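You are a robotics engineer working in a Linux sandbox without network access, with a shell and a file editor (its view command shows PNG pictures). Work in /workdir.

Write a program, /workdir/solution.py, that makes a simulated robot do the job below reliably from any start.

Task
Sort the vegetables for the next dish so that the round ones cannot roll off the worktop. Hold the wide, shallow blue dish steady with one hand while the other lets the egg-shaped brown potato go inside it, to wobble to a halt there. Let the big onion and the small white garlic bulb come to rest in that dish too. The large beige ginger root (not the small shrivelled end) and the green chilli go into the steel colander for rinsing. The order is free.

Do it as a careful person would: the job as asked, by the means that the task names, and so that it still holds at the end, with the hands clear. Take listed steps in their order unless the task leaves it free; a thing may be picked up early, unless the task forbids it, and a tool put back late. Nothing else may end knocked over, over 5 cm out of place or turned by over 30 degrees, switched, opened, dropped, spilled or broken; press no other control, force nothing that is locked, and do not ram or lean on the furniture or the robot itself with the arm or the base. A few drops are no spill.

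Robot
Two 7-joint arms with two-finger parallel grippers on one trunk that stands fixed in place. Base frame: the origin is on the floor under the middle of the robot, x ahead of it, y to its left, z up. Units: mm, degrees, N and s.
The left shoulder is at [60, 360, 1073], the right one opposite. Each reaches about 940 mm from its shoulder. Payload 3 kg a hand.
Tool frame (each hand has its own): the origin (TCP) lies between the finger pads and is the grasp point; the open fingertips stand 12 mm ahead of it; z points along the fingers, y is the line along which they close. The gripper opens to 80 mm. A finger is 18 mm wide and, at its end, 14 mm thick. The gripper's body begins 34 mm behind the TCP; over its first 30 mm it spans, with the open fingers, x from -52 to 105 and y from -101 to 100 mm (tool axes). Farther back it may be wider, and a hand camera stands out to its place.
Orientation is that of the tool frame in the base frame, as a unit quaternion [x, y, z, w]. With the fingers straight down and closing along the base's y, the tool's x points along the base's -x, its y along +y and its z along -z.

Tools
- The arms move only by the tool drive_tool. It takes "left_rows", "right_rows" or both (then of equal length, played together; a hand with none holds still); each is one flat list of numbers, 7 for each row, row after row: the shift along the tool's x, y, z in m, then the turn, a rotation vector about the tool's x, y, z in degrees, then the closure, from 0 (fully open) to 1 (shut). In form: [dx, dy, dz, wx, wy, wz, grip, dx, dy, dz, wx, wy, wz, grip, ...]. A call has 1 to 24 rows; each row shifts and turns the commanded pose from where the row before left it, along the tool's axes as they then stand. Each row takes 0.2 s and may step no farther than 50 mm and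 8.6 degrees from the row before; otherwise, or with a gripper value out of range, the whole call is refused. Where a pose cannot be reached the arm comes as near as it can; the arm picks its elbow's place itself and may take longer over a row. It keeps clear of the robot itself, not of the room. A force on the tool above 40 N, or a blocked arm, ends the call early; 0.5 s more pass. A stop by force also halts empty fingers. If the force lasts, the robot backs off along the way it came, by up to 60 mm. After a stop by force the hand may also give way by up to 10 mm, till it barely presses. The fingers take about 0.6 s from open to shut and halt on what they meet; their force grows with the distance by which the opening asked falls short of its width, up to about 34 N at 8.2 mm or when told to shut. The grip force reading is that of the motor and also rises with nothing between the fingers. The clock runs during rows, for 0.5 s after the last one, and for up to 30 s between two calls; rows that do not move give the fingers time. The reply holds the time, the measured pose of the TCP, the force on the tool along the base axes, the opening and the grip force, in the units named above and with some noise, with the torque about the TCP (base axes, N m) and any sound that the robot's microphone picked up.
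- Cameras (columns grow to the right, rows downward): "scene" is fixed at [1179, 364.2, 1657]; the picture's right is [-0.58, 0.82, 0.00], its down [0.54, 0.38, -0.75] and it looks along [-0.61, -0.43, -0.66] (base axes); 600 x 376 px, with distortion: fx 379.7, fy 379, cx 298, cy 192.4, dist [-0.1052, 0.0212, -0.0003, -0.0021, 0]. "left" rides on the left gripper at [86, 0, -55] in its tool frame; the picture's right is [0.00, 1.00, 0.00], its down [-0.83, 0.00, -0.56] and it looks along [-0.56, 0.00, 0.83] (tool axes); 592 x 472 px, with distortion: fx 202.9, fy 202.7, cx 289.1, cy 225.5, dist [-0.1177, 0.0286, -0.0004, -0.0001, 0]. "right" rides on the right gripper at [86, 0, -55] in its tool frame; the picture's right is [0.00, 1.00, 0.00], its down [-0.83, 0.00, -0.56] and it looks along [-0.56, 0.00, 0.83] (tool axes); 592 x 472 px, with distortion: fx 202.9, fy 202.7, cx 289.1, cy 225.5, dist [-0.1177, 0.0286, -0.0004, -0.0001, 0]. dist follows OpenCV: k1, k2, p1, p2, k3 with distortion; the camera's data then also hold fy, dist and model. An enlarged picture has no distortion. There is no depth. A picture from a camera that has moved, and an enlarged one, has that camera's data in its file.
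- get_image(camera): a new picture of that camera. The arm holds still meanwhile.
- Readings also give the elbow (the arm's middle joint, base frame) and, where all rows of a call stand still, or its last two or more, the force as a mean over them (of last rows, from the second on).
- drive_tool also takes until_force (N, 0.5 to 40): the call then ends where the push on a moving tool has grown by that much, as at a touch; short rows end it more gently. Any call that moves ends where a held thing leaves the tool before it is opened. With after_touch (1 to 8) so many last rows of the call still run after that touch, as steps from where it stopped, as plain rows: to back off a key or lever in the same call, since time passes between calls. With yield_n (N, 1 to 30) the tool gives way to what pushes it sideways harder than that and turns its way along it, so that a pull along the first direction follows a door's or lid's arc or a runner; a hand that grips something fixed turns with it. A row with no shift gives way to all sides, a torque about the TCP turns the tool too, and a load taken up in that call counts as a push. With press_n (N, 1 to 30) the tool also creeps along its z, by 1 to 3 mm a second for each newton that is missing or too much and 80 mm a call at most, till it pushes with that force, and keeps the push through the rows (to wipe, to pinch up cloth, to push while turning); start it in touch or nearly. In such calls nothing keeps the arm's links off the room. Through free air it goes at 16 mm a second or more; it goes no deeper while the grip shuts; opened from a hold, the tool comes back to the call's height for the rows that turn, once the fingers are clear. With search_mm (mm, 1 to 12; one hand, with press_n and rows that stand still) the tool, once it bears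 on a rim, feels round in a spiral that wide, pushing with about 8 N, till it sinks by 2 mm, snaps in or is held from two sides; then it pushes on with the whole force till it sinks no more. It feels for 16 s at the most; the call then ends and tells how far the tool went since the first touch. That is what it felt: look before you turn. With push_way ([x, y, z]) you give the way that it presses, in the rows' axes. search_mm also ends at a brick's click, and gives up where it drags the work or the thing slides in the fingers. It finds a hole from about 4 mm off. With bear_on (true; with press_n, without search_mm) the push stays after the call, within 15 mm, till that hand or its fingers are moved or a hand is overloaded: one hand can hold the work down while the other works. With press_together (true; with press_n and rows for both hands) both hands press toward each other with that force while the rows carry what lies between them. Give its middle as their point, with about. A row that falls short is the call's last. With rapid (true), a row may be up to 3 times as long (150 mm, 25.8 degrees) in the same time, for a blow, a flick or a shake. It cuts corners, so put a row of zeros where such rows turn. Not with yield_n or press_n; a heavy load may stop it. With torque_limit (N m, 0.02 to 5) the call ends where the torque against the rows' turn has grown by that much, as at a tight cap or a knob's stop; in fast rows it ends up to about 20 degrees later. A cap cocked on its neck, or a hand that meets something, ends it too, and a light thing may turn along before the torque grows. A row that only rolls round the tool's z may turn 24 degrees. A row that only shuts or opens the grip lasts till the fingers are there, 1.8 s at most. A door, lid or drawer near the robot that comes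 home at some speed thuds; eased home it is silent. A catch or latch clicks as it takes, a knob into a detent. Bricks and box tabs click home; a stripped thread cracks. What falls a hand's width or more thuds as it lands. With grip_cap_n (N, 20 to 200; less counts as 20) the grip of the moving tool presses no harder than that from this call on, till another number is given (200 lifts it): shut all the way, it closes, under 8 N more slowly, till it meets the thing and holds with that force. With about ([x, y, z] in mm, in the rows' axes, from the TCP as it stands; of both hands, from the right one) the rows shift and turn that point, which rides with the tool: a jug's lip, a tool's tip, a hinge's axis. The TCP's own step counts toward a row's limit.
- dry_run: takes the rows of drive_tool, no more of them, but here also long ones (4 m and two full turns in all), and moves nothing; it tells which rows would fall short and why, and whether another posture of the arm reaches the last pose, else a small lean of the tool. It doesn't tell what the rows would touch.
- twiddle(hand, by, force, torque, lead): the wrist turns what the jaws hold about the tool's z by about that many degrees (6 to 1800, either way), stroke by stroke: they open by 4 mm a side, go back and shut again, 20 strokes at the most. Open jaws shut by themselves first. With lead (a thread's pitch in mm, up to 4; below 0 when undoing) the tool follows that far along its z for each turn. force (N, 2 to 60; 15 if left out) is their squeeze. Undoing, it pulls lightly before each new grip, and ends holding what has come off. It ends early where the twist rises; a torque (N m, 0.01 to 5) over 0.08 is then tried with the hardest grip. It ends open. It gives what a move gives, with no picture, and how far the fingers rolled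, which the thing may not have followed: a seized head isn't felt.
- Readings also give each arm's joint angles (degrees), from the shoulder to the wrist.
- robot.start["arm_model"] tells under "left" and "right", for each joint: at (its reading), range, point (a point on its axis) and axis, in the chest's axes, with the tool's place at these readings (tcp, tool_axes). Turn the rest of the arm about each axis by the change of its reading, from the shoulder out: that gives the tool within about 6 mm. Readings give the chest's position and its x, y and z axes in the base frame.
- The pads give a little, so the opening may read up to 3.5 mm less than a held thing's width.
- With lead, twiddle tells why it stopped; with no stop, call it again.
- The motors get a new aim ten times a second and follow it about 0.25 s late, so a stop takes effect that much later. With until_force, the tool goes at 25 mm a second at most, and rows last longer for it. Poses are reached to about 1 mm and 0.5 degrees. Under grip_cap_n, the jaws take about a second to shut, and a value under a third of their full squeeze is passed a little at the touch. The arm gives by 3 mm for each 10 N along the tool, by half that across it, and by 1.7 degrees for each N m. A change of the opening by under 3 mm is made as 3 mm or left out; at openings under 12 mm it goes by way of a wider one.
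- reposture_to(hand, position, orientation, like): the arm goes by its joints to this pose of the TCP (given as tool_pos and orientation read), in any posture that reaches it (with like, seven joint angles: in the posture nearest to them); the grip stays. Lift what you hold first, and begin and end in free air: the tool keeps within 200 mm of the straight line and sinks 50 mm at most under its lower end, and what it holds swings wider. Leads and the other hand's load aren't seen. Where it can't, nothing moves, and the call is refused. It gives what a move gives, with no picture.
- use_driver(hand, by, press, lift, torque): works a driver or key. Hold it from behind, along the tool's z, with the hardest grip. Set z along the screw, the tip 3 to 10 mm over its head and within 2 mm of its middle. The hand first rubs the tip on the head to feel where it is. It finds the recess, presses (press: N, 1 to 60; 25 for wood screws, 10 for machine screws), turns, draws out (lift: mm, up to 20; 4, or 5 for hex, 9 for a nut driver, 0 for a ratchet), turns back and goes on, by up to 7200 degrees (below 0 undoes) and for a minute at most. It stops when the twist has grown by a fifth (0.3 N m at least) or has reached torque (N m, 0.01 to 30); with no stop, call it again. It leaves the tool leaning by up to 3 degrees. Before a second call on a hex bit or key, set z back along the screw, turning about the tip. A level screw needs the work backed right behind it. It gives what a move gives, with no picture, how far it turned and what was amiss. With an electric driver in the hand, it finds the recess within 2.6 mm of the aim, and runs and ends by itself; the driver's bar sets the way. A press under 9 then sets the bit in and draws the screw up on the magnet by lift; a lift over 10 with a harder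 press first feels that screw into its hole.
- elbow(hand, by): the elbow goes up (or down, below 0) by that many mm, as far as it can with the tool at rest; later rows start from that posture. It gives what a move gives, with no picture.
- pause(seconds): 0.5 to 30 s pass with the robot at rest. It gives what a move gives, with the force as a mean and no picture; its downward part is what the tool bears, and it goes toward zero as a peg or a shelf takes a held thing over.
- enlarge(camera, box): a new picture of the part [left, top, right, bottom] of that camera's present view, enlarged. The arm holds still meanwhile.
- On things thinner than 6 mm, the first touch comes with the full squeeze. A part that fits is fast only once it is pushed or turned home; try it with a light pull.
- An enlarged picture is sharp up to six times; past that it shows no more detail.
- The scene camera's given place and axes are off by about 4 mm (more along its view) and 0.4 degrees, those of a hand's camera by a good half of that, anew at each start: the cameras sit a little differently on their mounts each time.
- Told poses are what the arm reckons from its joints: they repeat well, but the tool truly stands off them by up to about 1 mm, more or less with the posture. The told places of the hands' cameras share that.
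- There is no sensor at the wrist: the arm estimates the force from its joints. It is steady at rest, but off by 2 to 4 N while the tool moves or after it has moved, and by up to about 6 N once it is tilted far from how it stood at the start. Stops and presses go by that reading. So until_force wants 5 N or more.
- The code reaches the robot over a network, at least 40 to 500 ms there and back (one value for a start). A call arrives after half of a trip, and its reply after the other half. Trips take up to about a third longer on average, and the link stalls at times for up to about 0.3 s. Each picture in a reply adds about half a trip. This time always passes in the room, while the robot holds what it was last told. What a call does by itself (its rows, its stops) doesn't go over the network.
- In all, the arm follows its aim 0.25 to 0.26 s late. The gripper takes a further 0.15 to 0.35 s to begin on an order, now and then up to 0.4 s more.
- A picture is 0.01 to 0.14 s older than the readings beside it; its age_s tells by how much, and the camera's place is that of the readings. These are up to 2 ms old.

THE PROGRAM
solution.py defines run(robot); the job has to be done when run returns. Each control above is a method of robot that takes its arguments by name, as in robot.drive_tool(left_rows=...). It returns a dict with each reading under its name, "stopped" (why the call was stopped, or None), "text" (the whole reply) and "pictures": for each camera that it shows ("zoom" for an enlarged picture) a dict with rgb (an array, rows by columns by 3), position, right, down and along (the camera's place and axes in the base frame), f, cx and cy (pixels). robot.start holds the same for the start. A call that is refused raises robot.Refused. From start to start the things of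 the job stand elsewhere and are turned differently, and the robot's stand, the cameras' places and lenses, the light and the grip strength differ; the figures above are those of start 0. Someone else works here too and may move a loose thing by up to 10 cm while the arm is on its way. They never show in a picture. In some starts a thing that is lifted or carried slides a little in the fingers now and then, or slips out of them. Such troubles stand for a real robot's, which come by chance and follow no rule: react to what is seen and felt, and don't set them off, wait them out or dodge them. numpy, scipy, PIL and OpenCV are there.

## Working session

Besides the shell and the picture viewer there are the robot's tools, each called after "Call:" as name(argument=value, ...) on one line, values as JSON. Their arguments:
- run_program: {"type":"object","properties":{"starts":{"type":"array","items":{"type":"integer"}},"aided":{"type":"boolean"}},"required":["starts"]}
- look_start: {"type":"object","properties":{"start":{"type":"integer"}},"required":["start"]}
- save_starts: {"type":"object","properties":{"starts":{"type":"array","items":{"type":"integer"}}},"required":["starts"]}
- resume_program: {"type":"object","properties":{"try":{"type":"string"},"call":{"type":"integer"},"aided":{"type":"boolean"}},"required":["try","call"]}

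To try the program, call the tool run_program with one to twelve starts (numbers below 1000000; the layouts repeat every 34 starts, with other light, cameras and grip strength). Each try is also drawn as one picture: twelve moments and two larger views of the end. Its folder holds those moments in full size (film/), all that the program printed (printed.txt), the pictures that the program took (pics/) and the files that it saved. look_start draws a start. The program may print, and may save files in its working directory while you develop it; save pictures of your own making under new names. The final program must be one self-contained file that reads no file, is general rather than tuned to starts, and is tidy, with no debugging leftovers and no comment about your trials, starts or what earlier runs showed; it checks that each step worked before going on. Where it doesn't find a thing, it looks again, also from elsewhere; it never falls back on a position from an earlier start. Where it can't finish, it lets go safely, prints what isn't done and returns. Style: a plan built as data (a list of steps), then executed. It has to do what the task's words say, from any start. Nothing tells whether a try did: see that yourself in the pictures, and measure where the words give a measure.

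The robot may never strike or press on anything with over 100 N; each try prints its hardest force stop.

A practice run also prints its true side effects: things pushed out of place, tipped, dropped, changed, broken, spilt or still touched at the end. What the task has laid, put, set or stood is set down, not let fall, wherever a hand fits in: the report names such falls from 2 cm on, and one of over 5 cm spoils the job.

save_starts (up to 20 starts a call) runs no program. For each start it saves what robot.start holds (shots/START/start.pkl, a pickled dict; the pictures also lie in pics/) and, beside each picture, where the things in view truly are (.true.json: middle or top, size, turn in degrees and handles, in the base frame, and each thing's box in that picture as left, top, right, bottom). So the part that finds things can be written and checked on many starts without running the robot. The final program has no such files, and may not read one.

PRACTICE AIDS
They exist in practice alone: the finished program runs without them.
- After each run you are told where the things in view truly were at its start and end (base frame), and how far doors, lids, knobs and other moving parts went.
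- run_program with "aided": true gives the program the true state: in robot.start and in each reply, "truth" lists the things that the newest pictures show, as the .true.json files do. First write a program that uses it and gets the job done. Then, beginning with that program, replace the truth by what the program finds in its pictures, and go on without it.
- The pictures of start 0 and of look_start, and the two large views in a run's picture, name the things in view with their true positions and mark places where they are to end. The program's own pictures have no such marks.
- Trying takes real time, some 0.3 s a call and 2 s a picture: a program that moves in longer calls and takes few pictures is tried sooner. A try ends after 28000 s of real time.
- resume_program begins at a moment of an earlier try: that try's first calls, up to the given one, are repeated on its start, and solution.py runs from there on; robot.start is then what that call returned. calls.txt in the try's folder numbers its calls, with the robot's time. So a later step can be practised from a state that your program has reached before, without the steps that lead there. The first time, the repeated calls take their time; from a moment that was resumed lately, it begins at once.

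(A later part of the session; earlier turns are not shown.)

View /workdir/view/scenes0.png

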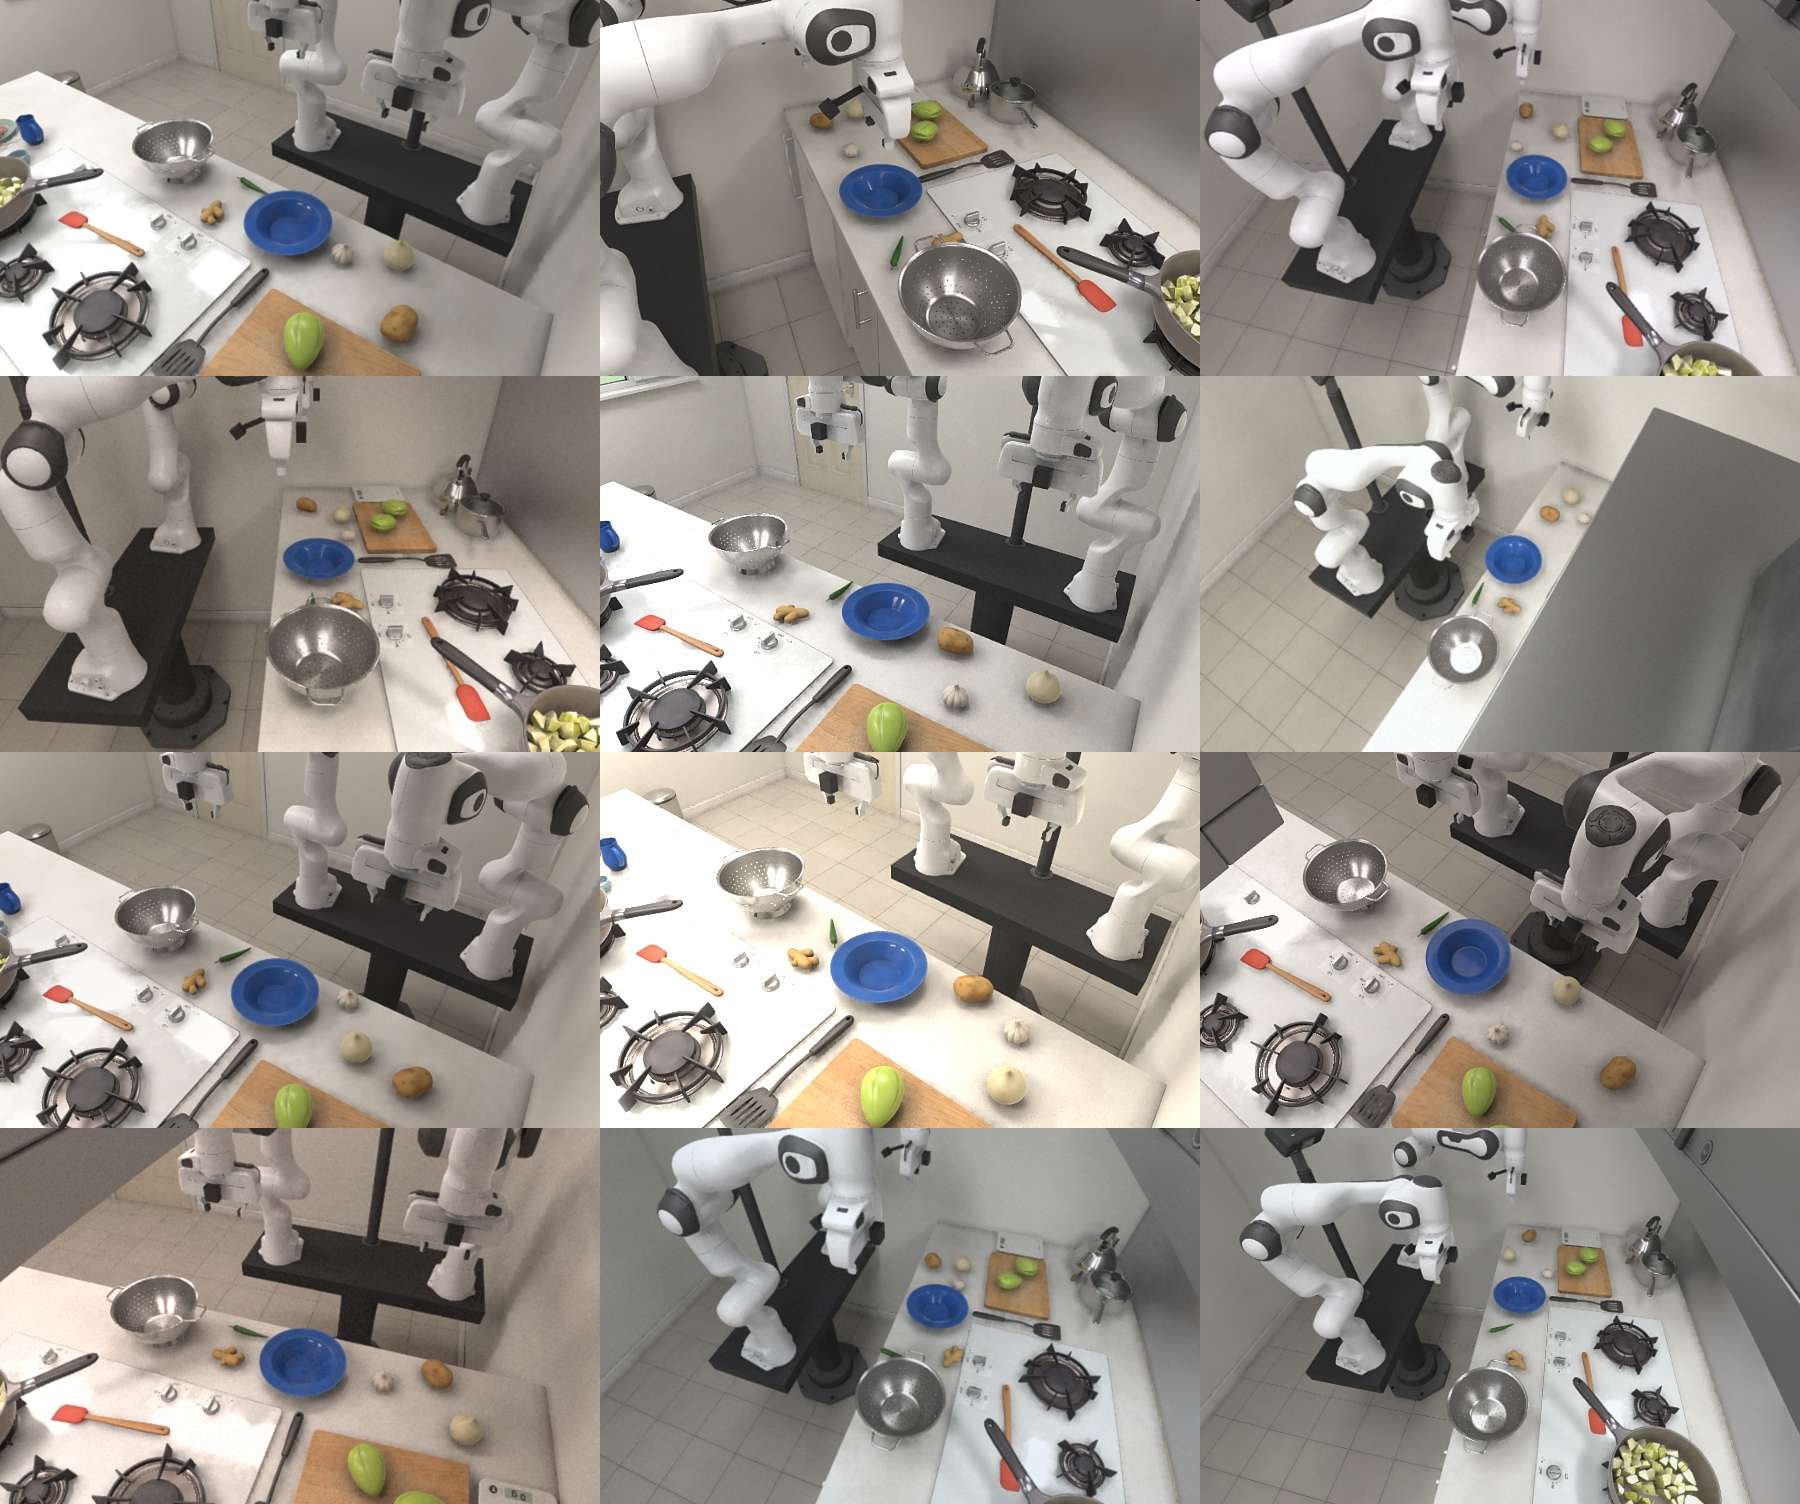

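View /workdir/view/scenes1.png

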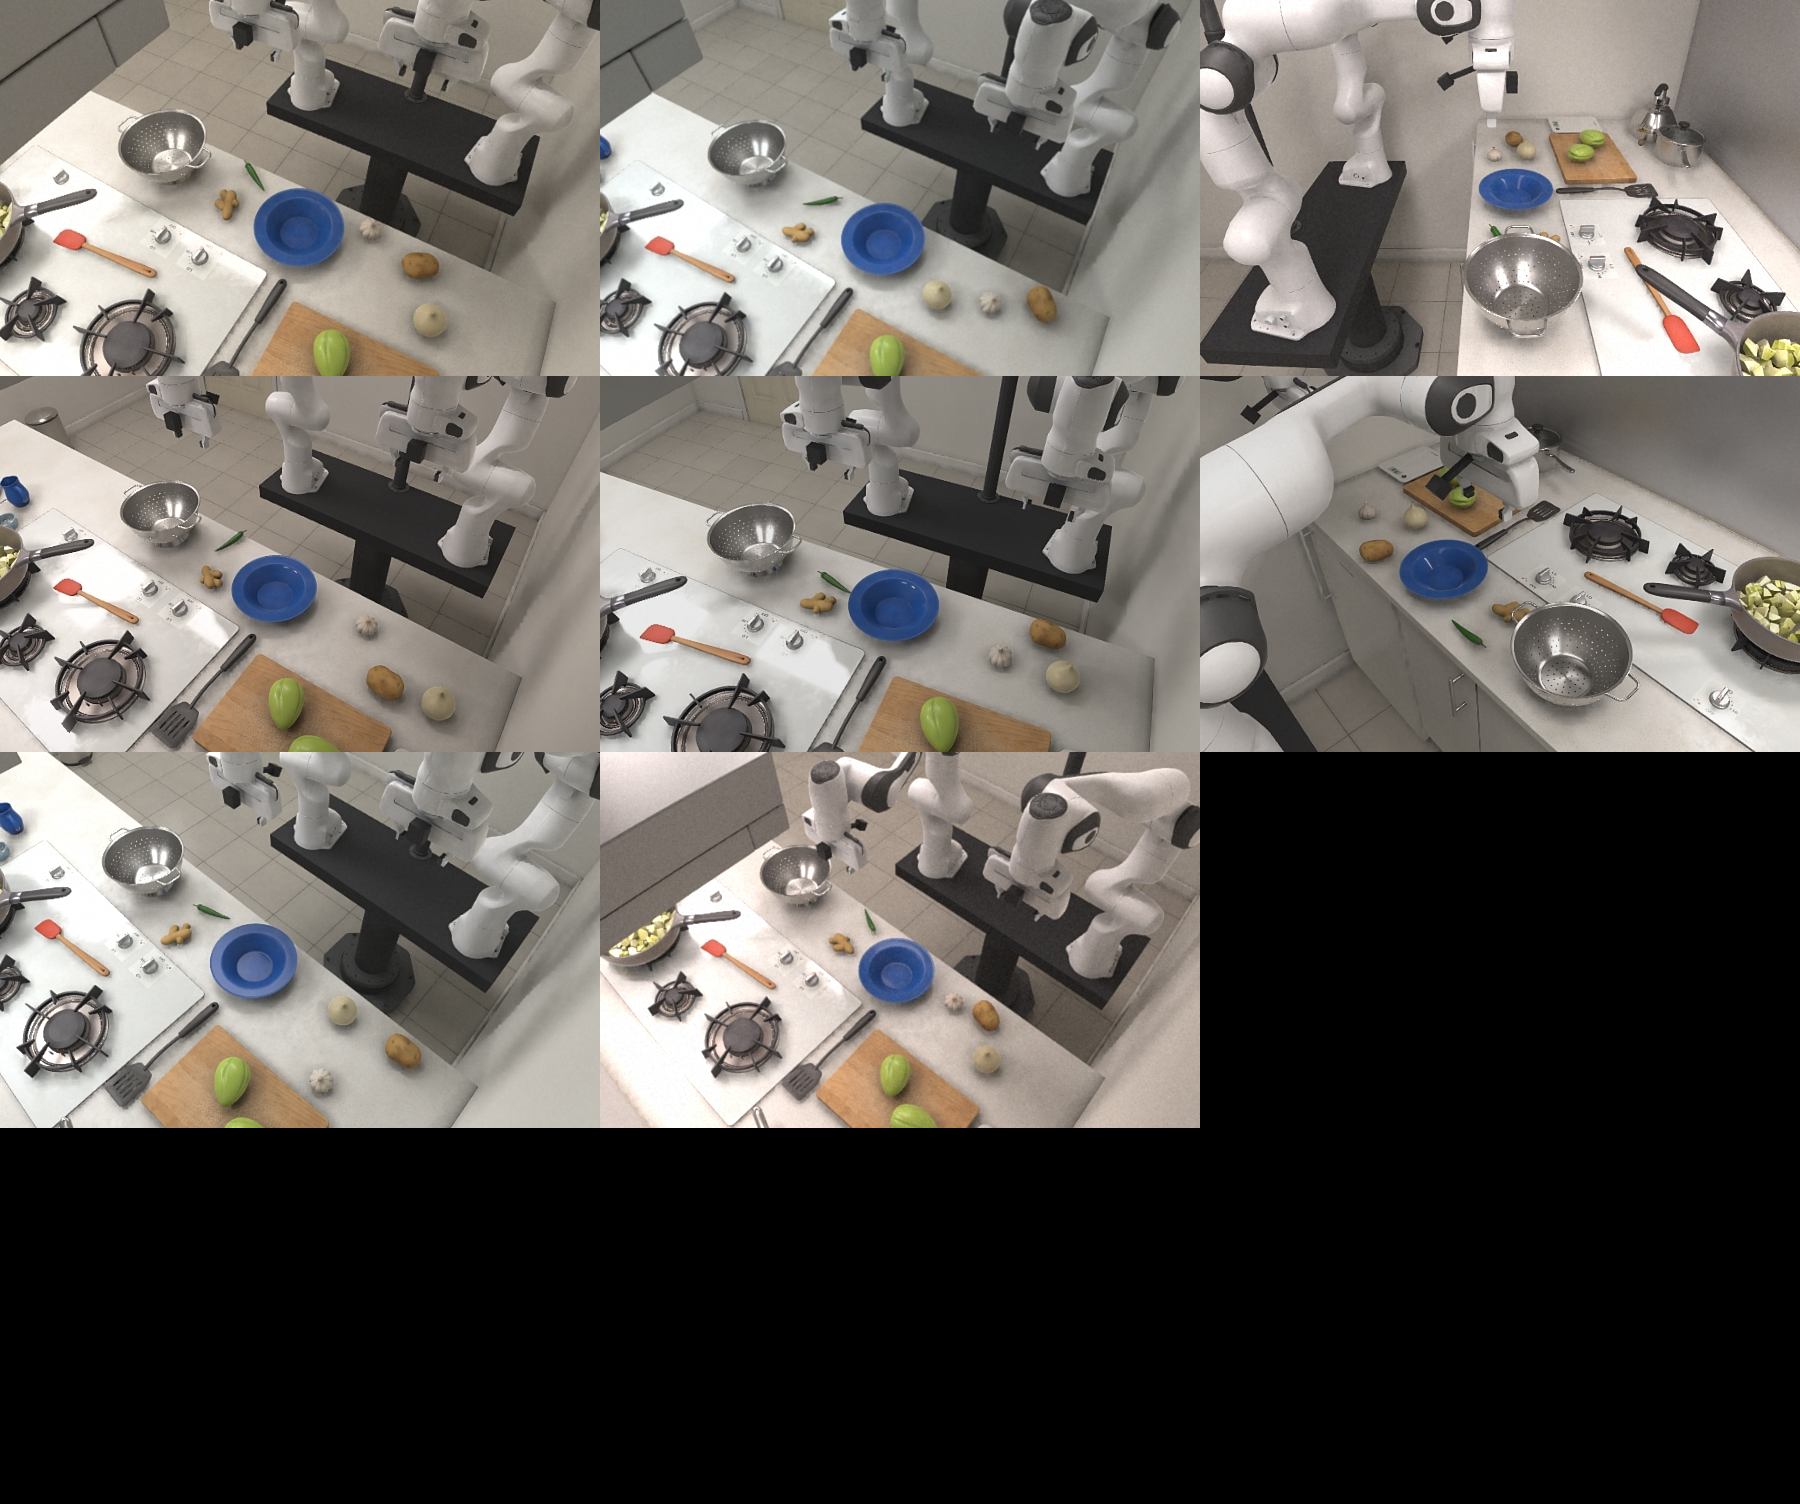

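```bash
cd /workdir; cat > dev/table.py <<'EOF'
import json,pickle,sys,glob,os
for i in sorted(int(os.path.basename(p)) for p in glob.glob('shots/*')):
    th={}
    for c in ('scene','left','right'):
        for t in json.load(open(f'shots/{i}/pics/000_{c}.true.json'))['things']: th[t['name']]=t
    row=f'{i:3d} '
    for n in ('serving dish','colander','potato','onion','garlic bulb','ginger root','chilli'):
        t=th.pop(n,None)
        row+= (f"{n[:3]} {t['centre'][0]:.0f},{t['centre'][1]:.0f},{t['foot_top_z'][0]:.0f}/{t['yaw']:.0f} | " if t else f'{n[:3]} None | ')
    print(row, [(k,v['centre']) for k,v in th.items() if 'knob' not in k])
EOF
python3 dev/table.py
```

```text
  0 ser 640,-50,900/-90 | col 630,-480,900/-90 | pot 732,308,900/-3 | oni 568,232,900/-20 | gar 633,110,900/-78 | gin 710,-256,900/15 | chi 560,-240,900/-90 |  []
  1 ser 690,-100,900/-90 | col 680,-530,900/-90 | pot 650,357,900/-48 | oni 784,378,900/95 | gar 688,150,900/132 | gin 780,-328,900/-173 | chi 649,-305,900/-127 |  []
  2 ser 690,0,900/-90 | col 680,-430,900/-90 | pot 604,435,900/94 | oni 773,306,900/27 | gar 589,186,900/40 | gin 740,-200,900/-90 | chi 620,-220,900/146 |  [('whole chayote', [940.0, 220.0, 952.0])]
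  3 ser 640,-50,900/-90 | col 630,-480,900/-90 | pot 606,363,900/150 | oni 741,265,900/176 | gar 753,132,900/81 | gin 717,-231,900/149 | chi 619,-244,900/-87 |  []
  4 ser 691,-86,900/-178 | col 697,-596,900/94 | pot 678,113,900/-73 | oni 704,344,900/-30 | gar 823,186,900/0 | gin 818,-310,900/-58 | chi 665,-266,900/1 |  []
  5 ser 632,-45,900/1 | col 680,-480,900/-90 | pot 650,251,900/6 | oni 693,393,900/-21 | gar 792,310,900/-97 | gin 716,-222,900/178 | chi 581,-239,900/-81 |  []
  6 ser 690,-100,900/-90 | col 680,-530,900/-90 | pot 731,302,900/-32 | oni 721,155,900/10 | gar 592,66,900/-173 | gin 763,-320,900/10 | chi 625,-298,900/-21 |  []
  7 ser 740,-50,900/-90 | col 730,-480,900/-90 | pot 648,157,900/-45 | oni 817,336,900/-3 | gar 686,291,900/70 | gin 821,-237,900/83 | chi 705,-243,900/49 |  []
  8 ser 667,-12,900/-93 | col 680,-430,900/-90 | pot 714,468,900/166 | oni 596,256,900/62 | gar 792,173,900/85 | gin 783,-204,900/-103 | chi 629,-168,900/-8 |  [('whole chayote', [940.0, 220.0, 952.0])]
  9 ser 740,-50,900/-90 | col 730,-480,900/-90 | pot 663,297,900/52 | oni 816,377,900/-136 | gar 723,164,900/117 | gin 764,-260,900/77 | chi 660,-240,900/-90 |  []
 10 ser 640,-100,900/-90 | col 630,-530,900/-90 | pot 558,180,900/-50 | oni 688,191,900/27 | gar 695,71,900/48 | gin 735,-290,900/58 | chi 547,-336,900/178 |  []
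 11 ser 690,-50,900/-90 | col 656,-601,900/86 | pot 688,445,900/66 | oni 602,244,900/-101 | gar 805,145,900/3 | gin 719,-373,900/131 | chi 634,-227,900/-146 |  []
 12 ser 690,-50,900/-90 | col 680,-480,900/-90 | pot 632,261,900/-53 | oni 755,329,900/33 | gar 593,110,900/-171 | gin 713,-262,900/-156 | chi 591,-252,900/-120 |  []
 13 ser 715,-16,900/-101 | col 698,-514,900/87 | pot 669,430,900/-131 | oni 781,188,900/-167 | gar 727,312,900/-116 | gin 813,-246,900/98 | chi 685,-254,900/130 |  []
 14 ser 640,-50,900/-90 | col 630,-480,900/-90 | pot 652,339,900/-74 | oni 695,225,900/-157 | gar 576,213,900/35 | gin 701,-263,900/-11 | chi 590,-247,900/119 |  []
 15 ser 690,0,900/-90 | col 680,-430,900/-90 | pot 762,372,900/87 | oni 743,498,900/-16 | gar 641,260,900/174 | gin 744,-189,900/56 | chi 599,-238,900/167 |  []
 16 ser 640,-50,900/-90 | col 630,-480,900/-90 | pot 558,331,900/-89 | oni 664,385,900/-145 | gar 661,239,900/93 | gin 701,-242,900/103 | chi 618,-240,900/-103 |  []
 17 ser 640,-50,900/-90 | col 630,-480,900/-90 | pot 560,154,900/165 | oni 724,202,900/176 | gar 640,344,900/-179 | gin 679,-258,900/-74 | chi 560,-240,900/-90 |  []
 18 ser 680,-25,900/174 | col 680,-480,900/-90 | pot 609,413,900/-81 | oni 628,237,900/136 | gar 793,312,900/141 | gin 763,-260,900/155 | chi 639,-249,900/-70 |  []
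 19 ser 640,-50,900/-90 | col 608,-529,900/91 | pot 576,242,900/-107 | oni 685,321,900/55 | gar 599,141,900/164 | gin 672,-256,900/-96 | chi 543,-258,900/61 |  []
```

```bash
cd /workdir; python3 -c "
from PIL import Image
for c in ('left','right'):
    W=Image.new('RGB',(592*3,380*4))
    for j in range(12):
        W.paste(Image.open(f'/workdir/shots/{j}/pics/000_{c}.png').crop((0,0,592,380)),((j%3)*592,(j//3)*380))
    W.save(f'/workdir/view/{c}0.png')
"
```

```text
(no output)
```

View /workdir/view/left0.png

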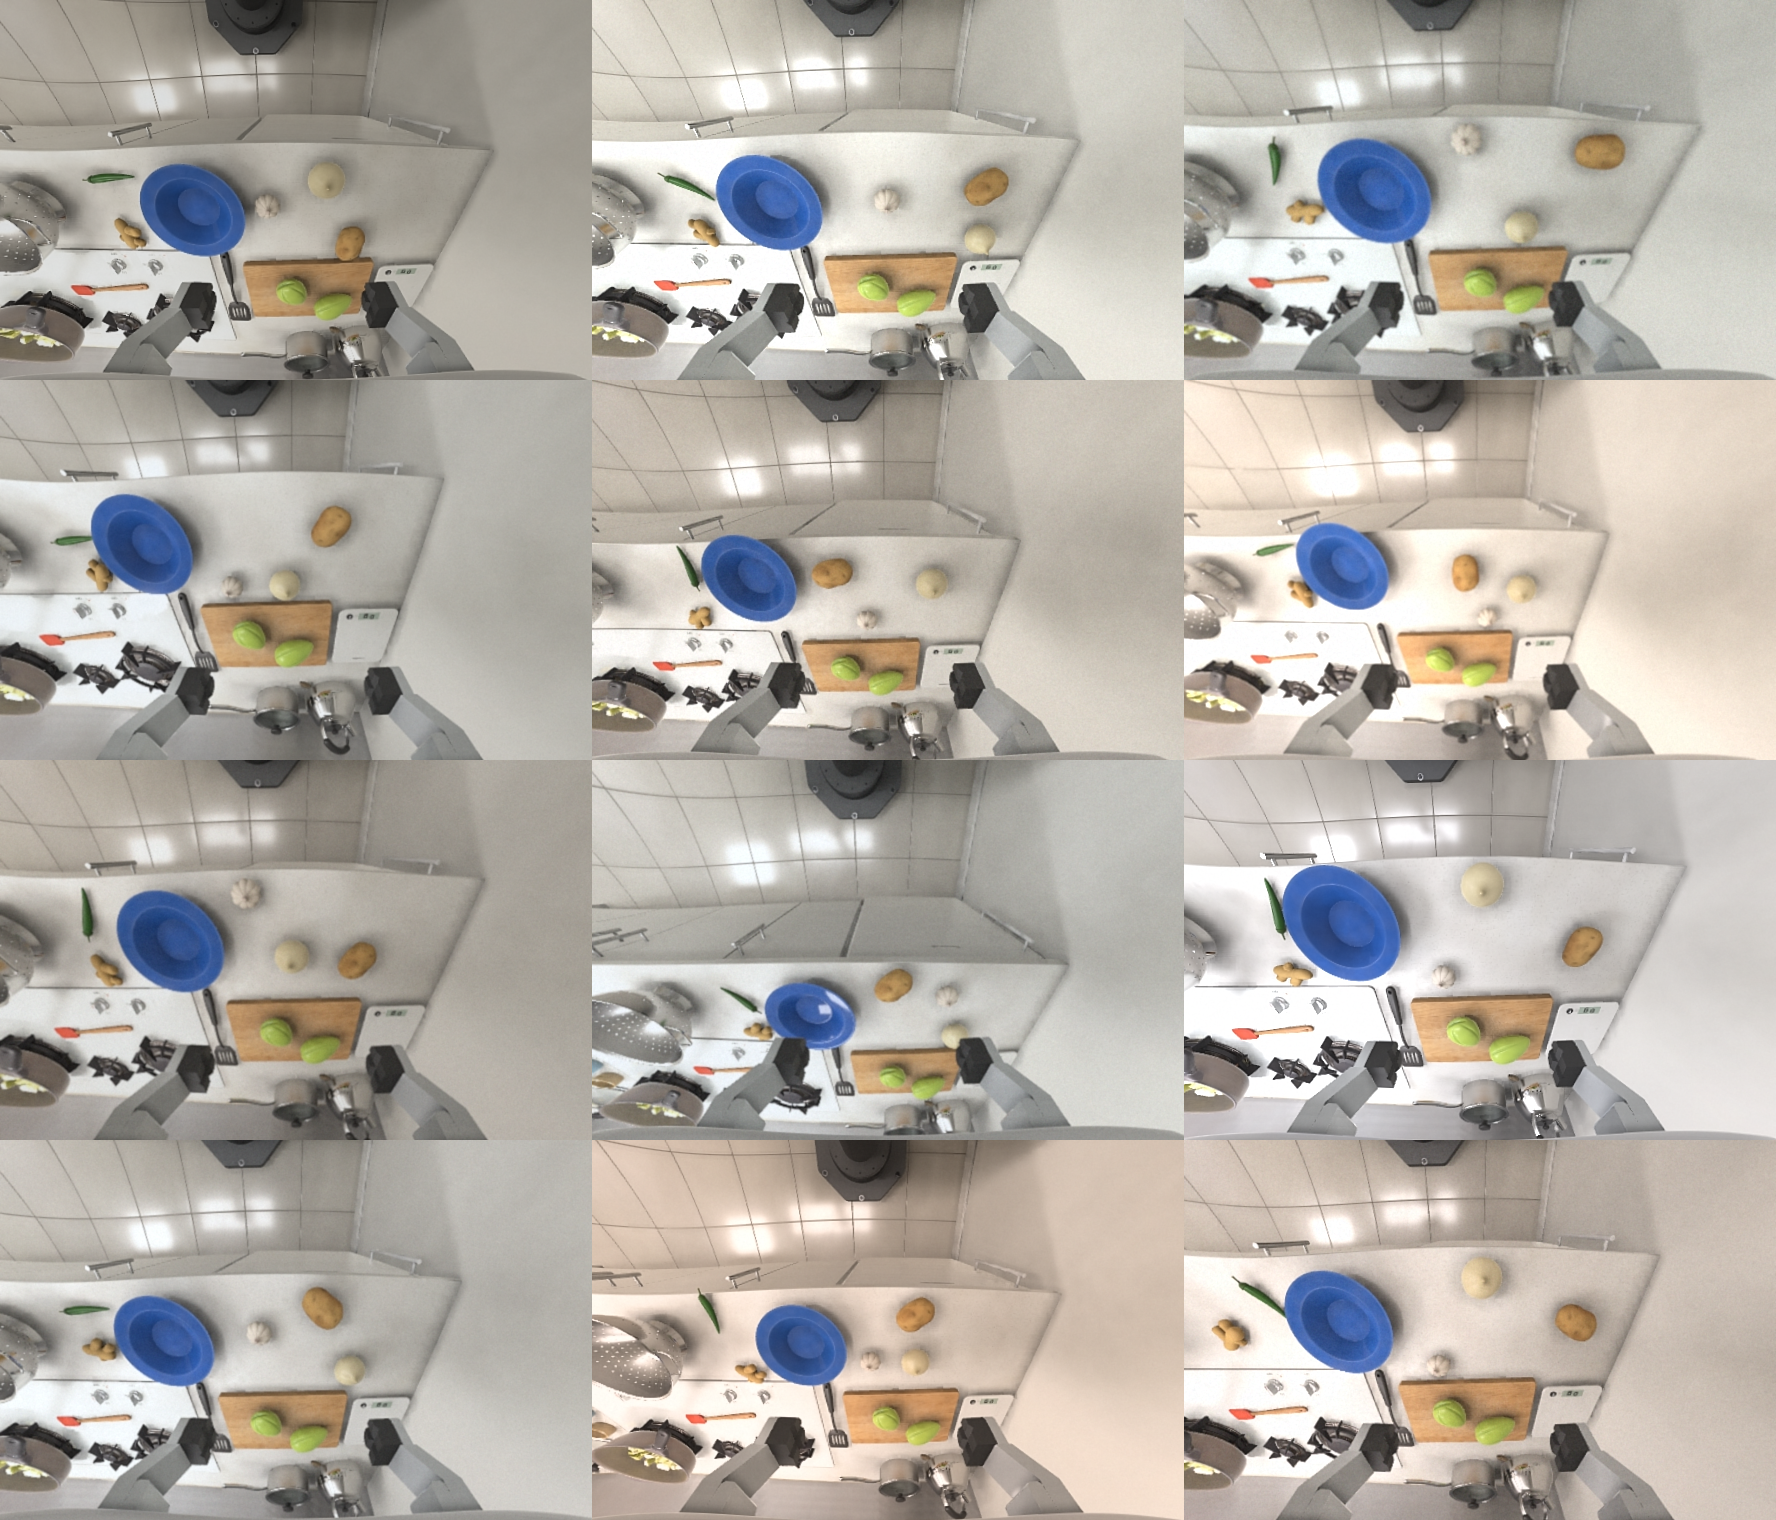

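View /workdir/view/right0.png

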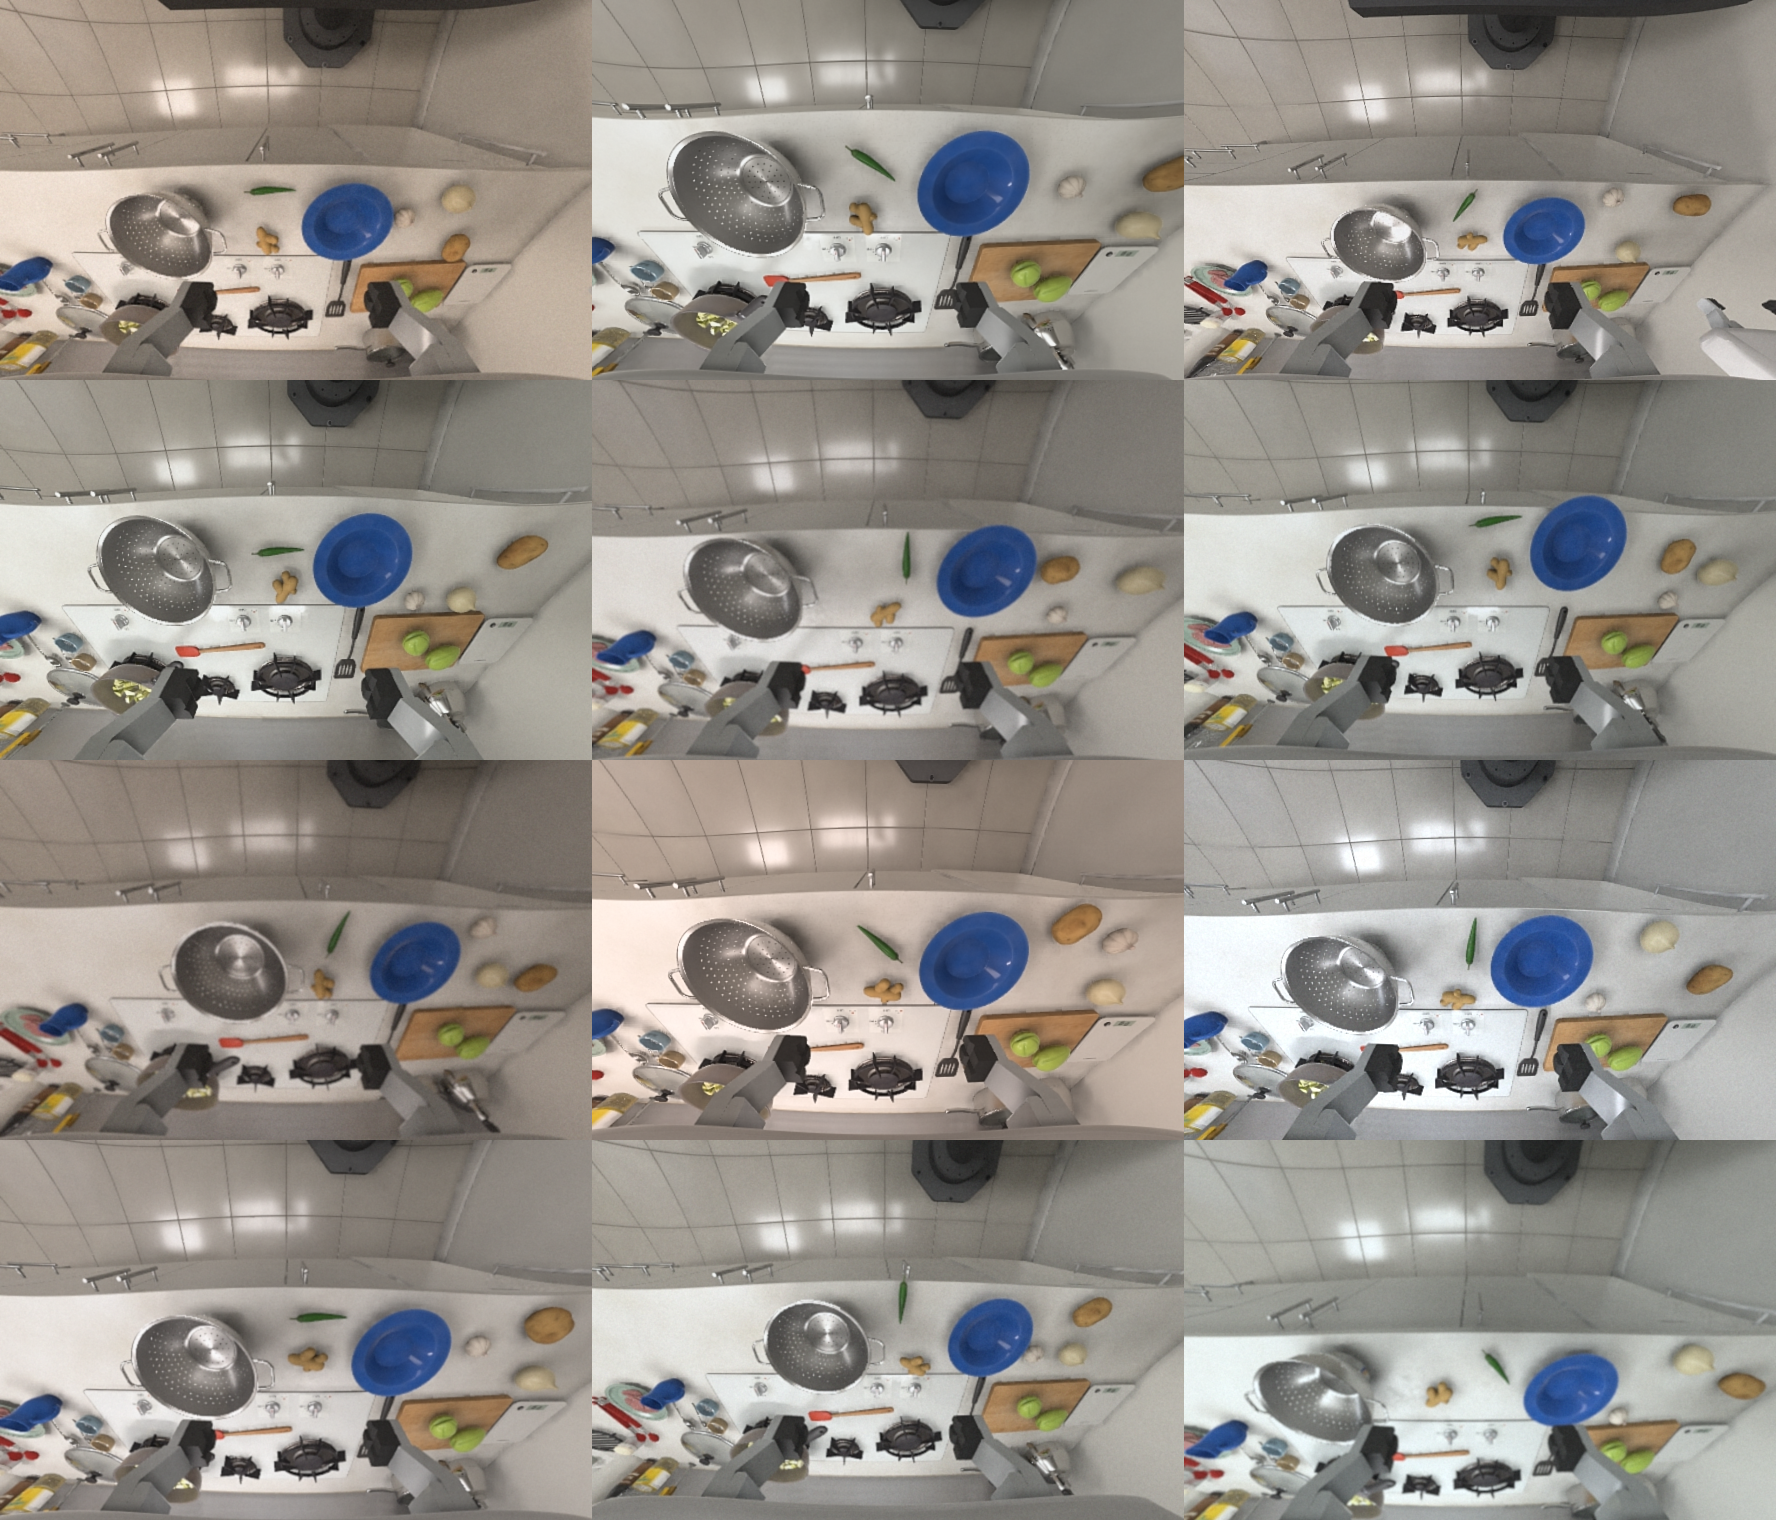

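```bash
cd /workdir; cat > dev/lib0.py <<'EOF'
import numpy as np, time, pickle
from scipy.spatial.transform import Rotation as Rot
from PIL import Image
DOWN=np.diag([-1.,1.,-1.])
def ori(yaw=0,pitch=0,roll=0):
    return Rot.from_euler('z',yaw,degrees=True).as_matrix()@DOWN@Rot.from_euler('y',pitch,degrees=True).as_matrix()@Rot.from_euler('x',roll,degrees=True).as_matrix()
class Bot:
    def __init__(s,robot):
        s.r=robot; s.last=robot.start; s.grip={'left':0.,'right':0.}; s.n=0
    def pose(s,h):
        return np.array(s.last[h+'_tool_pos'],float),Rot.from_quat(s.last[h+'_orientation']).as_matrix()
    def rows(s,h,p,R,step=40,turn=7.5):
        p0,R0=s.pose(h); R=R0 if R is None else R; p=np.array(p,float)
        rv=Rot.from_matrix(R0.T@R).as_rotvec()
        n=int(max(1,np.ceil(np.linalg.norm(p-p0)/step),np.ceil(np.degrees(np.linalg.norm(rv))/turn)))
        out=[]
        for i in range(n):
            Ri=R0@Rot.from_rotvec(rv*i/n).as_matrix()
            out.append(list(Ri.T@(p-p0)/n/1000)+list(np.degrees(rv)/n)+[s.grip[h]])
        return out
    def move(s,h,p,R=None,step=40,**kw):
        rows=s.rows(h,p,R,step)
        for i in range(0,len(rows),24):
            s.last=s.r.drive_tool(**{h+'_rows':[float(v) for r in rows[i:i+24] for v in r]},**kw)
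            if s.last['stopped']: break
        q,Rq=s.pose(h)
        print(h,'->',np.round(p,1),'at',q,'F',s.last[h+'_ft_force'],'M',s.last[h+'_moment'],'w',s.last[h+'_width'],s.last[h+'_grip_force'],'stop',s.last['stopped'],'t',s.last['t'],'j',s.last[h+'_joint angles'])
        return s.last
    def jaw(s,h,g,n=1,**kw):
        s.grip[h]=g
        s.last=s.r.drive_tool(**{h+'_rows':[0,0,0,0,0,0,g]*n},**kw)
        print(h,'jaw',g,'w',s.last[h+'_width'],s.last[h+'_grip_force'],'F',s.last[h+'_ft_force'],'M',s.last[h+'_moment'],s.last['stopped'],s.last['t'])
    def pic(s,cam,name,box=None):
        r=s.r.enlarge(camera=cam,box=box) if box else s.r.get_image(camera=cam)
        p=r['pictures']['zoom' if box else cam]
        Image.fromarray(p['rgb']).save(name+'.png'); pickle.dump((p,{k:v for k,v in r.items() if k!='pictures'}),open(name+'.pkl','wb'))
        return r
    def truth(s,r=None):
        return {t['name']:t for t in (r or s.last)['truth']}
EOF
cat > dev/e1.py <<'EOF'
def run(robot):
    b=Bot(robot)
    print(type(robot.start['truth']))
    r=b.pic('scene','hand_side',[240,0,400,135]); print(r['text'], {k:(v if k!='rgb' else v.shape) for k,v in r['pictures']['zoom'].items()})
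    r=b.move('left',[620,150,1150],ori(0,-34)); print(r['text'], list(r['pictures']), list(r))
    b.pic('left','l_top')
    b.move('left',[600,300,1200],ori(0))
    b.move('right',[600,-50,1120],ori(0,34))
    b.pic('right','dish_top')
    b.move('right',[560,-480,1200],ori(0,34))
    b.pic('right','col_top')
    b.move('right',[560,-250,1100],ori(0,34))
    b.pic('right','gin_top')
    b.pic('right','gin_zoom',[190,120,390,280])
    b.move('right',[560,-100,1150],ori(90))
    b.pic('scene','scene2')
    b.pic('scene','hand_front',[220,40,420,200])
    b.move('right',[560,-100,1150],ori(-60))
    b.pic('scene','hand_back',[220,40,420,200])
EOF
cat dev/lib0.py dev/e1.py > solution.py
```

```text
(no output)
```

Call:
run_program(starts=[14], aided=true)

```text
start 14: the program ran to its end; ended at 24 s after 16 calls; force stops 0; side effects: none; picture: runs/002_start14/film.png
truly, at the start (base frame, mm): potato middle [652.0, 339.0, 926.0], turned -74.0 degrees; serving dish middle [640.0, -50.0, 922.0], turned -90.0 degrees; onion middle [695.0, 225.0, 939.0], turned -157.0 degrees; garlic bulb middle [576.0, 213.0, 926.0], turned 35.0 degrees; ginger root middle [701.0, -263.0, 914.0], turned -11.0 degrees; colander middle [630.0, -480.0, 962.0], turned -90.0 degrees; chilli middle [590.0, -247.0, 911.0], turned 119.0 degrees; left burner knob middle [827.0, -230.0, 917.0], turned to 0.0 degrees (shut 0.0, open 170.0)
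truly, at the end (base frame, mm): potato middle [652.0, 339.0, 926.0], turned -74.0 degrees; serving dish middle [640.0, -50.0, 922.0], turned -90.0 degrees; onion middle [695.0, 225.0, 939.0], turned -157.0 degrees; garlic bulb middle [576.0, 213.0, 926.0], turned 35.0 degrees; ginger root middle [701.0, -263.0, 914.0], turned -11.0 degrees; colander middle [630.0, -480.0, 962.0], turned -90.0 degrees; chilli middle [590.0, -247.0, 911.0], turned 119.0 degrees; left burner knob middle [827.0, -230.0, 917.0], turned to 0.0 degrees (shut 0.0, open 170.0); kitchen scale tare button middle [845.0, 444.0, 919.0], slid to -0.0 (shut 0.0, open 2.0); whole chayote middle [890.0, 171.0, 952.0], turned -150.0 degrees; whole chayote middle [950.0, 290.0, 955.0], turned -65.0 degrees; middle burner knob middle [827.0, -350.0, 917.0], turned to 0.0 degrees (shut 0.0, open 170.0); wooden board middle [930.0, 215.0, 911.0], turned -88.0 degrees; turner middle [940.0, -15.0, 910.0], turned 0.0 degrees
truly, parts that move: left burner knob turns from 0 (shut) to 170 (open) degrees: 0 at the start, 0 to 0 on the way, 0 at the end; kitchen scale tare button slides from 0 (shut) to 2 (open) mm: -0 at the start, -0 to -0 on the way, -0 at the end; middle burner knob turns from 0 (shut) to 170 (open) degrees: 0 at the start, 0 to 0 on the way, 0 at the end
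.    ]), 'down': array([-0.0083, -0.5648, -0.8252]), 'along': array([ 0.0121,  0.8251, -0.5649]), 'f': 979.2, 'cx': 238.2, 'cy': 528.9, 'age_s': 0.108, 'rgb': (377, 600, 3)}
left -> [ 620  150 1150] at [ 620.5  150.2 1150.3] F [-1.2, 0.5, -0.4] M [-0.11, 0.0, 0.11] w 80.0 0.1 stop None t 2.1 j [12.0, -7.5, 9.5, 126.3, -21.5, 31.0, 37.2]
t: 2.1
left_tool_pos: [620.5, 150.2, 1150.3]
left_orientation: [0.001, 0.957, 0.002, 0.292]
left_ft_force: [-1.2, 0.5, -0.4]
left_moment: [-0.11, 0.0, 0.11]
left_width: 80.0
left_grip_force: 0.1
left_joint angles: [12.0, -7.5, 9.5, 126.3, -21.5, 31.0, 37.2]
left_elbow: [95.9, 338.2, 1397.0]
right_tool_pos: [569.7, -264.4, 1277.4]
right_orientation: [0.0, 1.0, 0.0, 0.001]
right_ft_force: [-0.2, 0.6, -0.1]
right_moment: [-0.06, 0.07, 0.03]
right_width: 80.0
right_grip_force: 0.1
right_joint angles: [6.0, -6.3, 4.3, 95.4, 0.5, 90.8, 10.3]
right_elbow: [105.9, -349.0, 1396.1]
left joints allow a turn about the tool's z of: [250.0, -80.0]
chest position: [0.0, 0.2, 1072.9]
chest axes: [[1.0, 0.0, -0.0001], [0.0, 1.0, -0.0001], [0.0001, 0.0001, 1.0]] [] ['stopped', 'text', 't', 'left_tool_pos', 'left_orientation', 'left_ft_force', 'left_moment', 'left_width', 'left_grip_force', 'left_joint angles', 'left_elbow', 'right_tool_pos', 'right_orientation', 'right_ft_force', 'right_moment', 'right_width', 'right_grip_force', 'right_joint angles', 'right_elbow', "left joints allow a turn about the tool's z of", 'chest position', 'chest axes', 'truth', 'pictures']
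left -> [ 600  300 1200] at [ 599.5  300.4 1199.2] F [0.4, -0.2, -1.3] M [-0.06, -0.02, 0.02] w 80.0 0.1 stop None t 4.3 j [8.5, -3.8, -2.3, 104.1, 0.4, 79.5, 6.2]
right -> [ 600  -50 1120] at [ 599.7  -50.6 1120.6] F [-0.1, 1.2, 1.4] M [0.12, -0.02, 0.04] w 80.0 0.0 stop None t 7.1 j [17.5, 38.9, 12.5, 54.0, 8.9, 117.4, 31.3]
right -> [ 560 -480 1200] at [ 560.1 -478.3 1198.8] F [-1.0, -0.3, 1.8] M [0.01, -0.11, 0.11] w 80.0 0.2 stop None t 11.2 j [-9.2, 16.2, -1.5, 76.4, -6.5, 121.0, -12.4]
right -> [ 560 -250 1100] at [ 561.4 -249.1 1099.3] F [-0.4, -0.8, 0.5] M [0.2, -0.04, 0.04] w 80.0 0.1 stop None t 13.6 j [3.7, 15.4, 7.2, 92.2, 4.4, 106.1, 11.4]
right -> [ 560 -100 1150] at [ 559.5 -102.1 1151.3] F [1.4, -0.3, 1.2] M [0.01, 0.11, 0.08] w 80.0 0.1 stop None t 18.4 j [9.2, -0.4, 18.0, 107.2, 0.4, 72.6, -62.8]
right -> [ 560 -100 1150] at [ 560.4 -100.4 1149.8] F [1.2, 2.5, 2.6] M [-0.23, 0.04, -0.11] w 80.0 0.1 stop None t 23.8 j [10.0, 0.5, 17.5, 106.3, -0.2, 73.5, 87.4]
```

```bash
cd /workdir; ls runs/002_start14 runs/002_start14/*/ | head -70; cat runs/002_start14/calls.txt | cut -c1-200 | head -8; cat > dev/mont.py <<'EOF'
import sys
from PIL import Image
out,cols=sys.argv[1],int(sys.argv[2]); ims=[Image.open(p).convert('RGB') for p in sys.argv[3:]]
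w=max(i.width for i in ims); h=max(i.height for i in ims)
W=Image.new('RGB',(w*cols,h*((len(ims)+cols-1)//cols)))
for j,i in enumerate(ims): W.paste(i,((j%cols)*w,(j//cols)*h))
W.save(out)
EOF
d=$(dirname $(find runs/002_start14 -name hand_side.png)); python3 dev/mont.py view/a.png 3 $d/hand_side.png $d/hand_front.png $d/hand_back.png $d/dish_top.png $d/col_top.png $d/gin_zoom.png
```

```text
runs/002_start14:
calls.txt
col_top.pkl
col_top.png
dish_top.pkl
dish_top.png
film
film.png
gin_top.pkl
gin_top.png
gin_zoom.pkl
gin_zoom.png
hand_back.pkl
hand_back.png
hand_front.pkl
hand_front.png
hand_side.pkl
hand_side.png
l_top.pkl
l_top.png
pics
printed.txt
scene2.pkl
scene2.png
solution.py

runs/002_start14/film/:
00_0s.png
01_0s.png
02_7s.png
03_7s.png
04_14s.png
05_14s.png
06_19s.png
07_19s.png
08_24s.png
09_24s.png
10_24s.png
11_24s.png

runs/002_start14/pics/:
000_left.json
000_left.png
000_right.json
000_right.png
000_scene.json
000_scene.png
001_zoom.json
001_zoom.png
003_left.json
003_left.png
007_right.json
007_right.png
009_right.json
009_right.png
012_right.json
012_right.png
013_zoom.json
013_zoom.png
015_scene.json
015_scene.png
016_zoom.json
016_zoom.png
019_zoom.json
019_zoom.png
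1 0.1 s enlarge
2 2.1 s drive_tool
3 2.3 s get_image
4 4.3 s drive_tool
5 7.1 s drive_tool
6 7.3 s get_image
7 11.2 s drive_tool
8 11.3 s get_image
```

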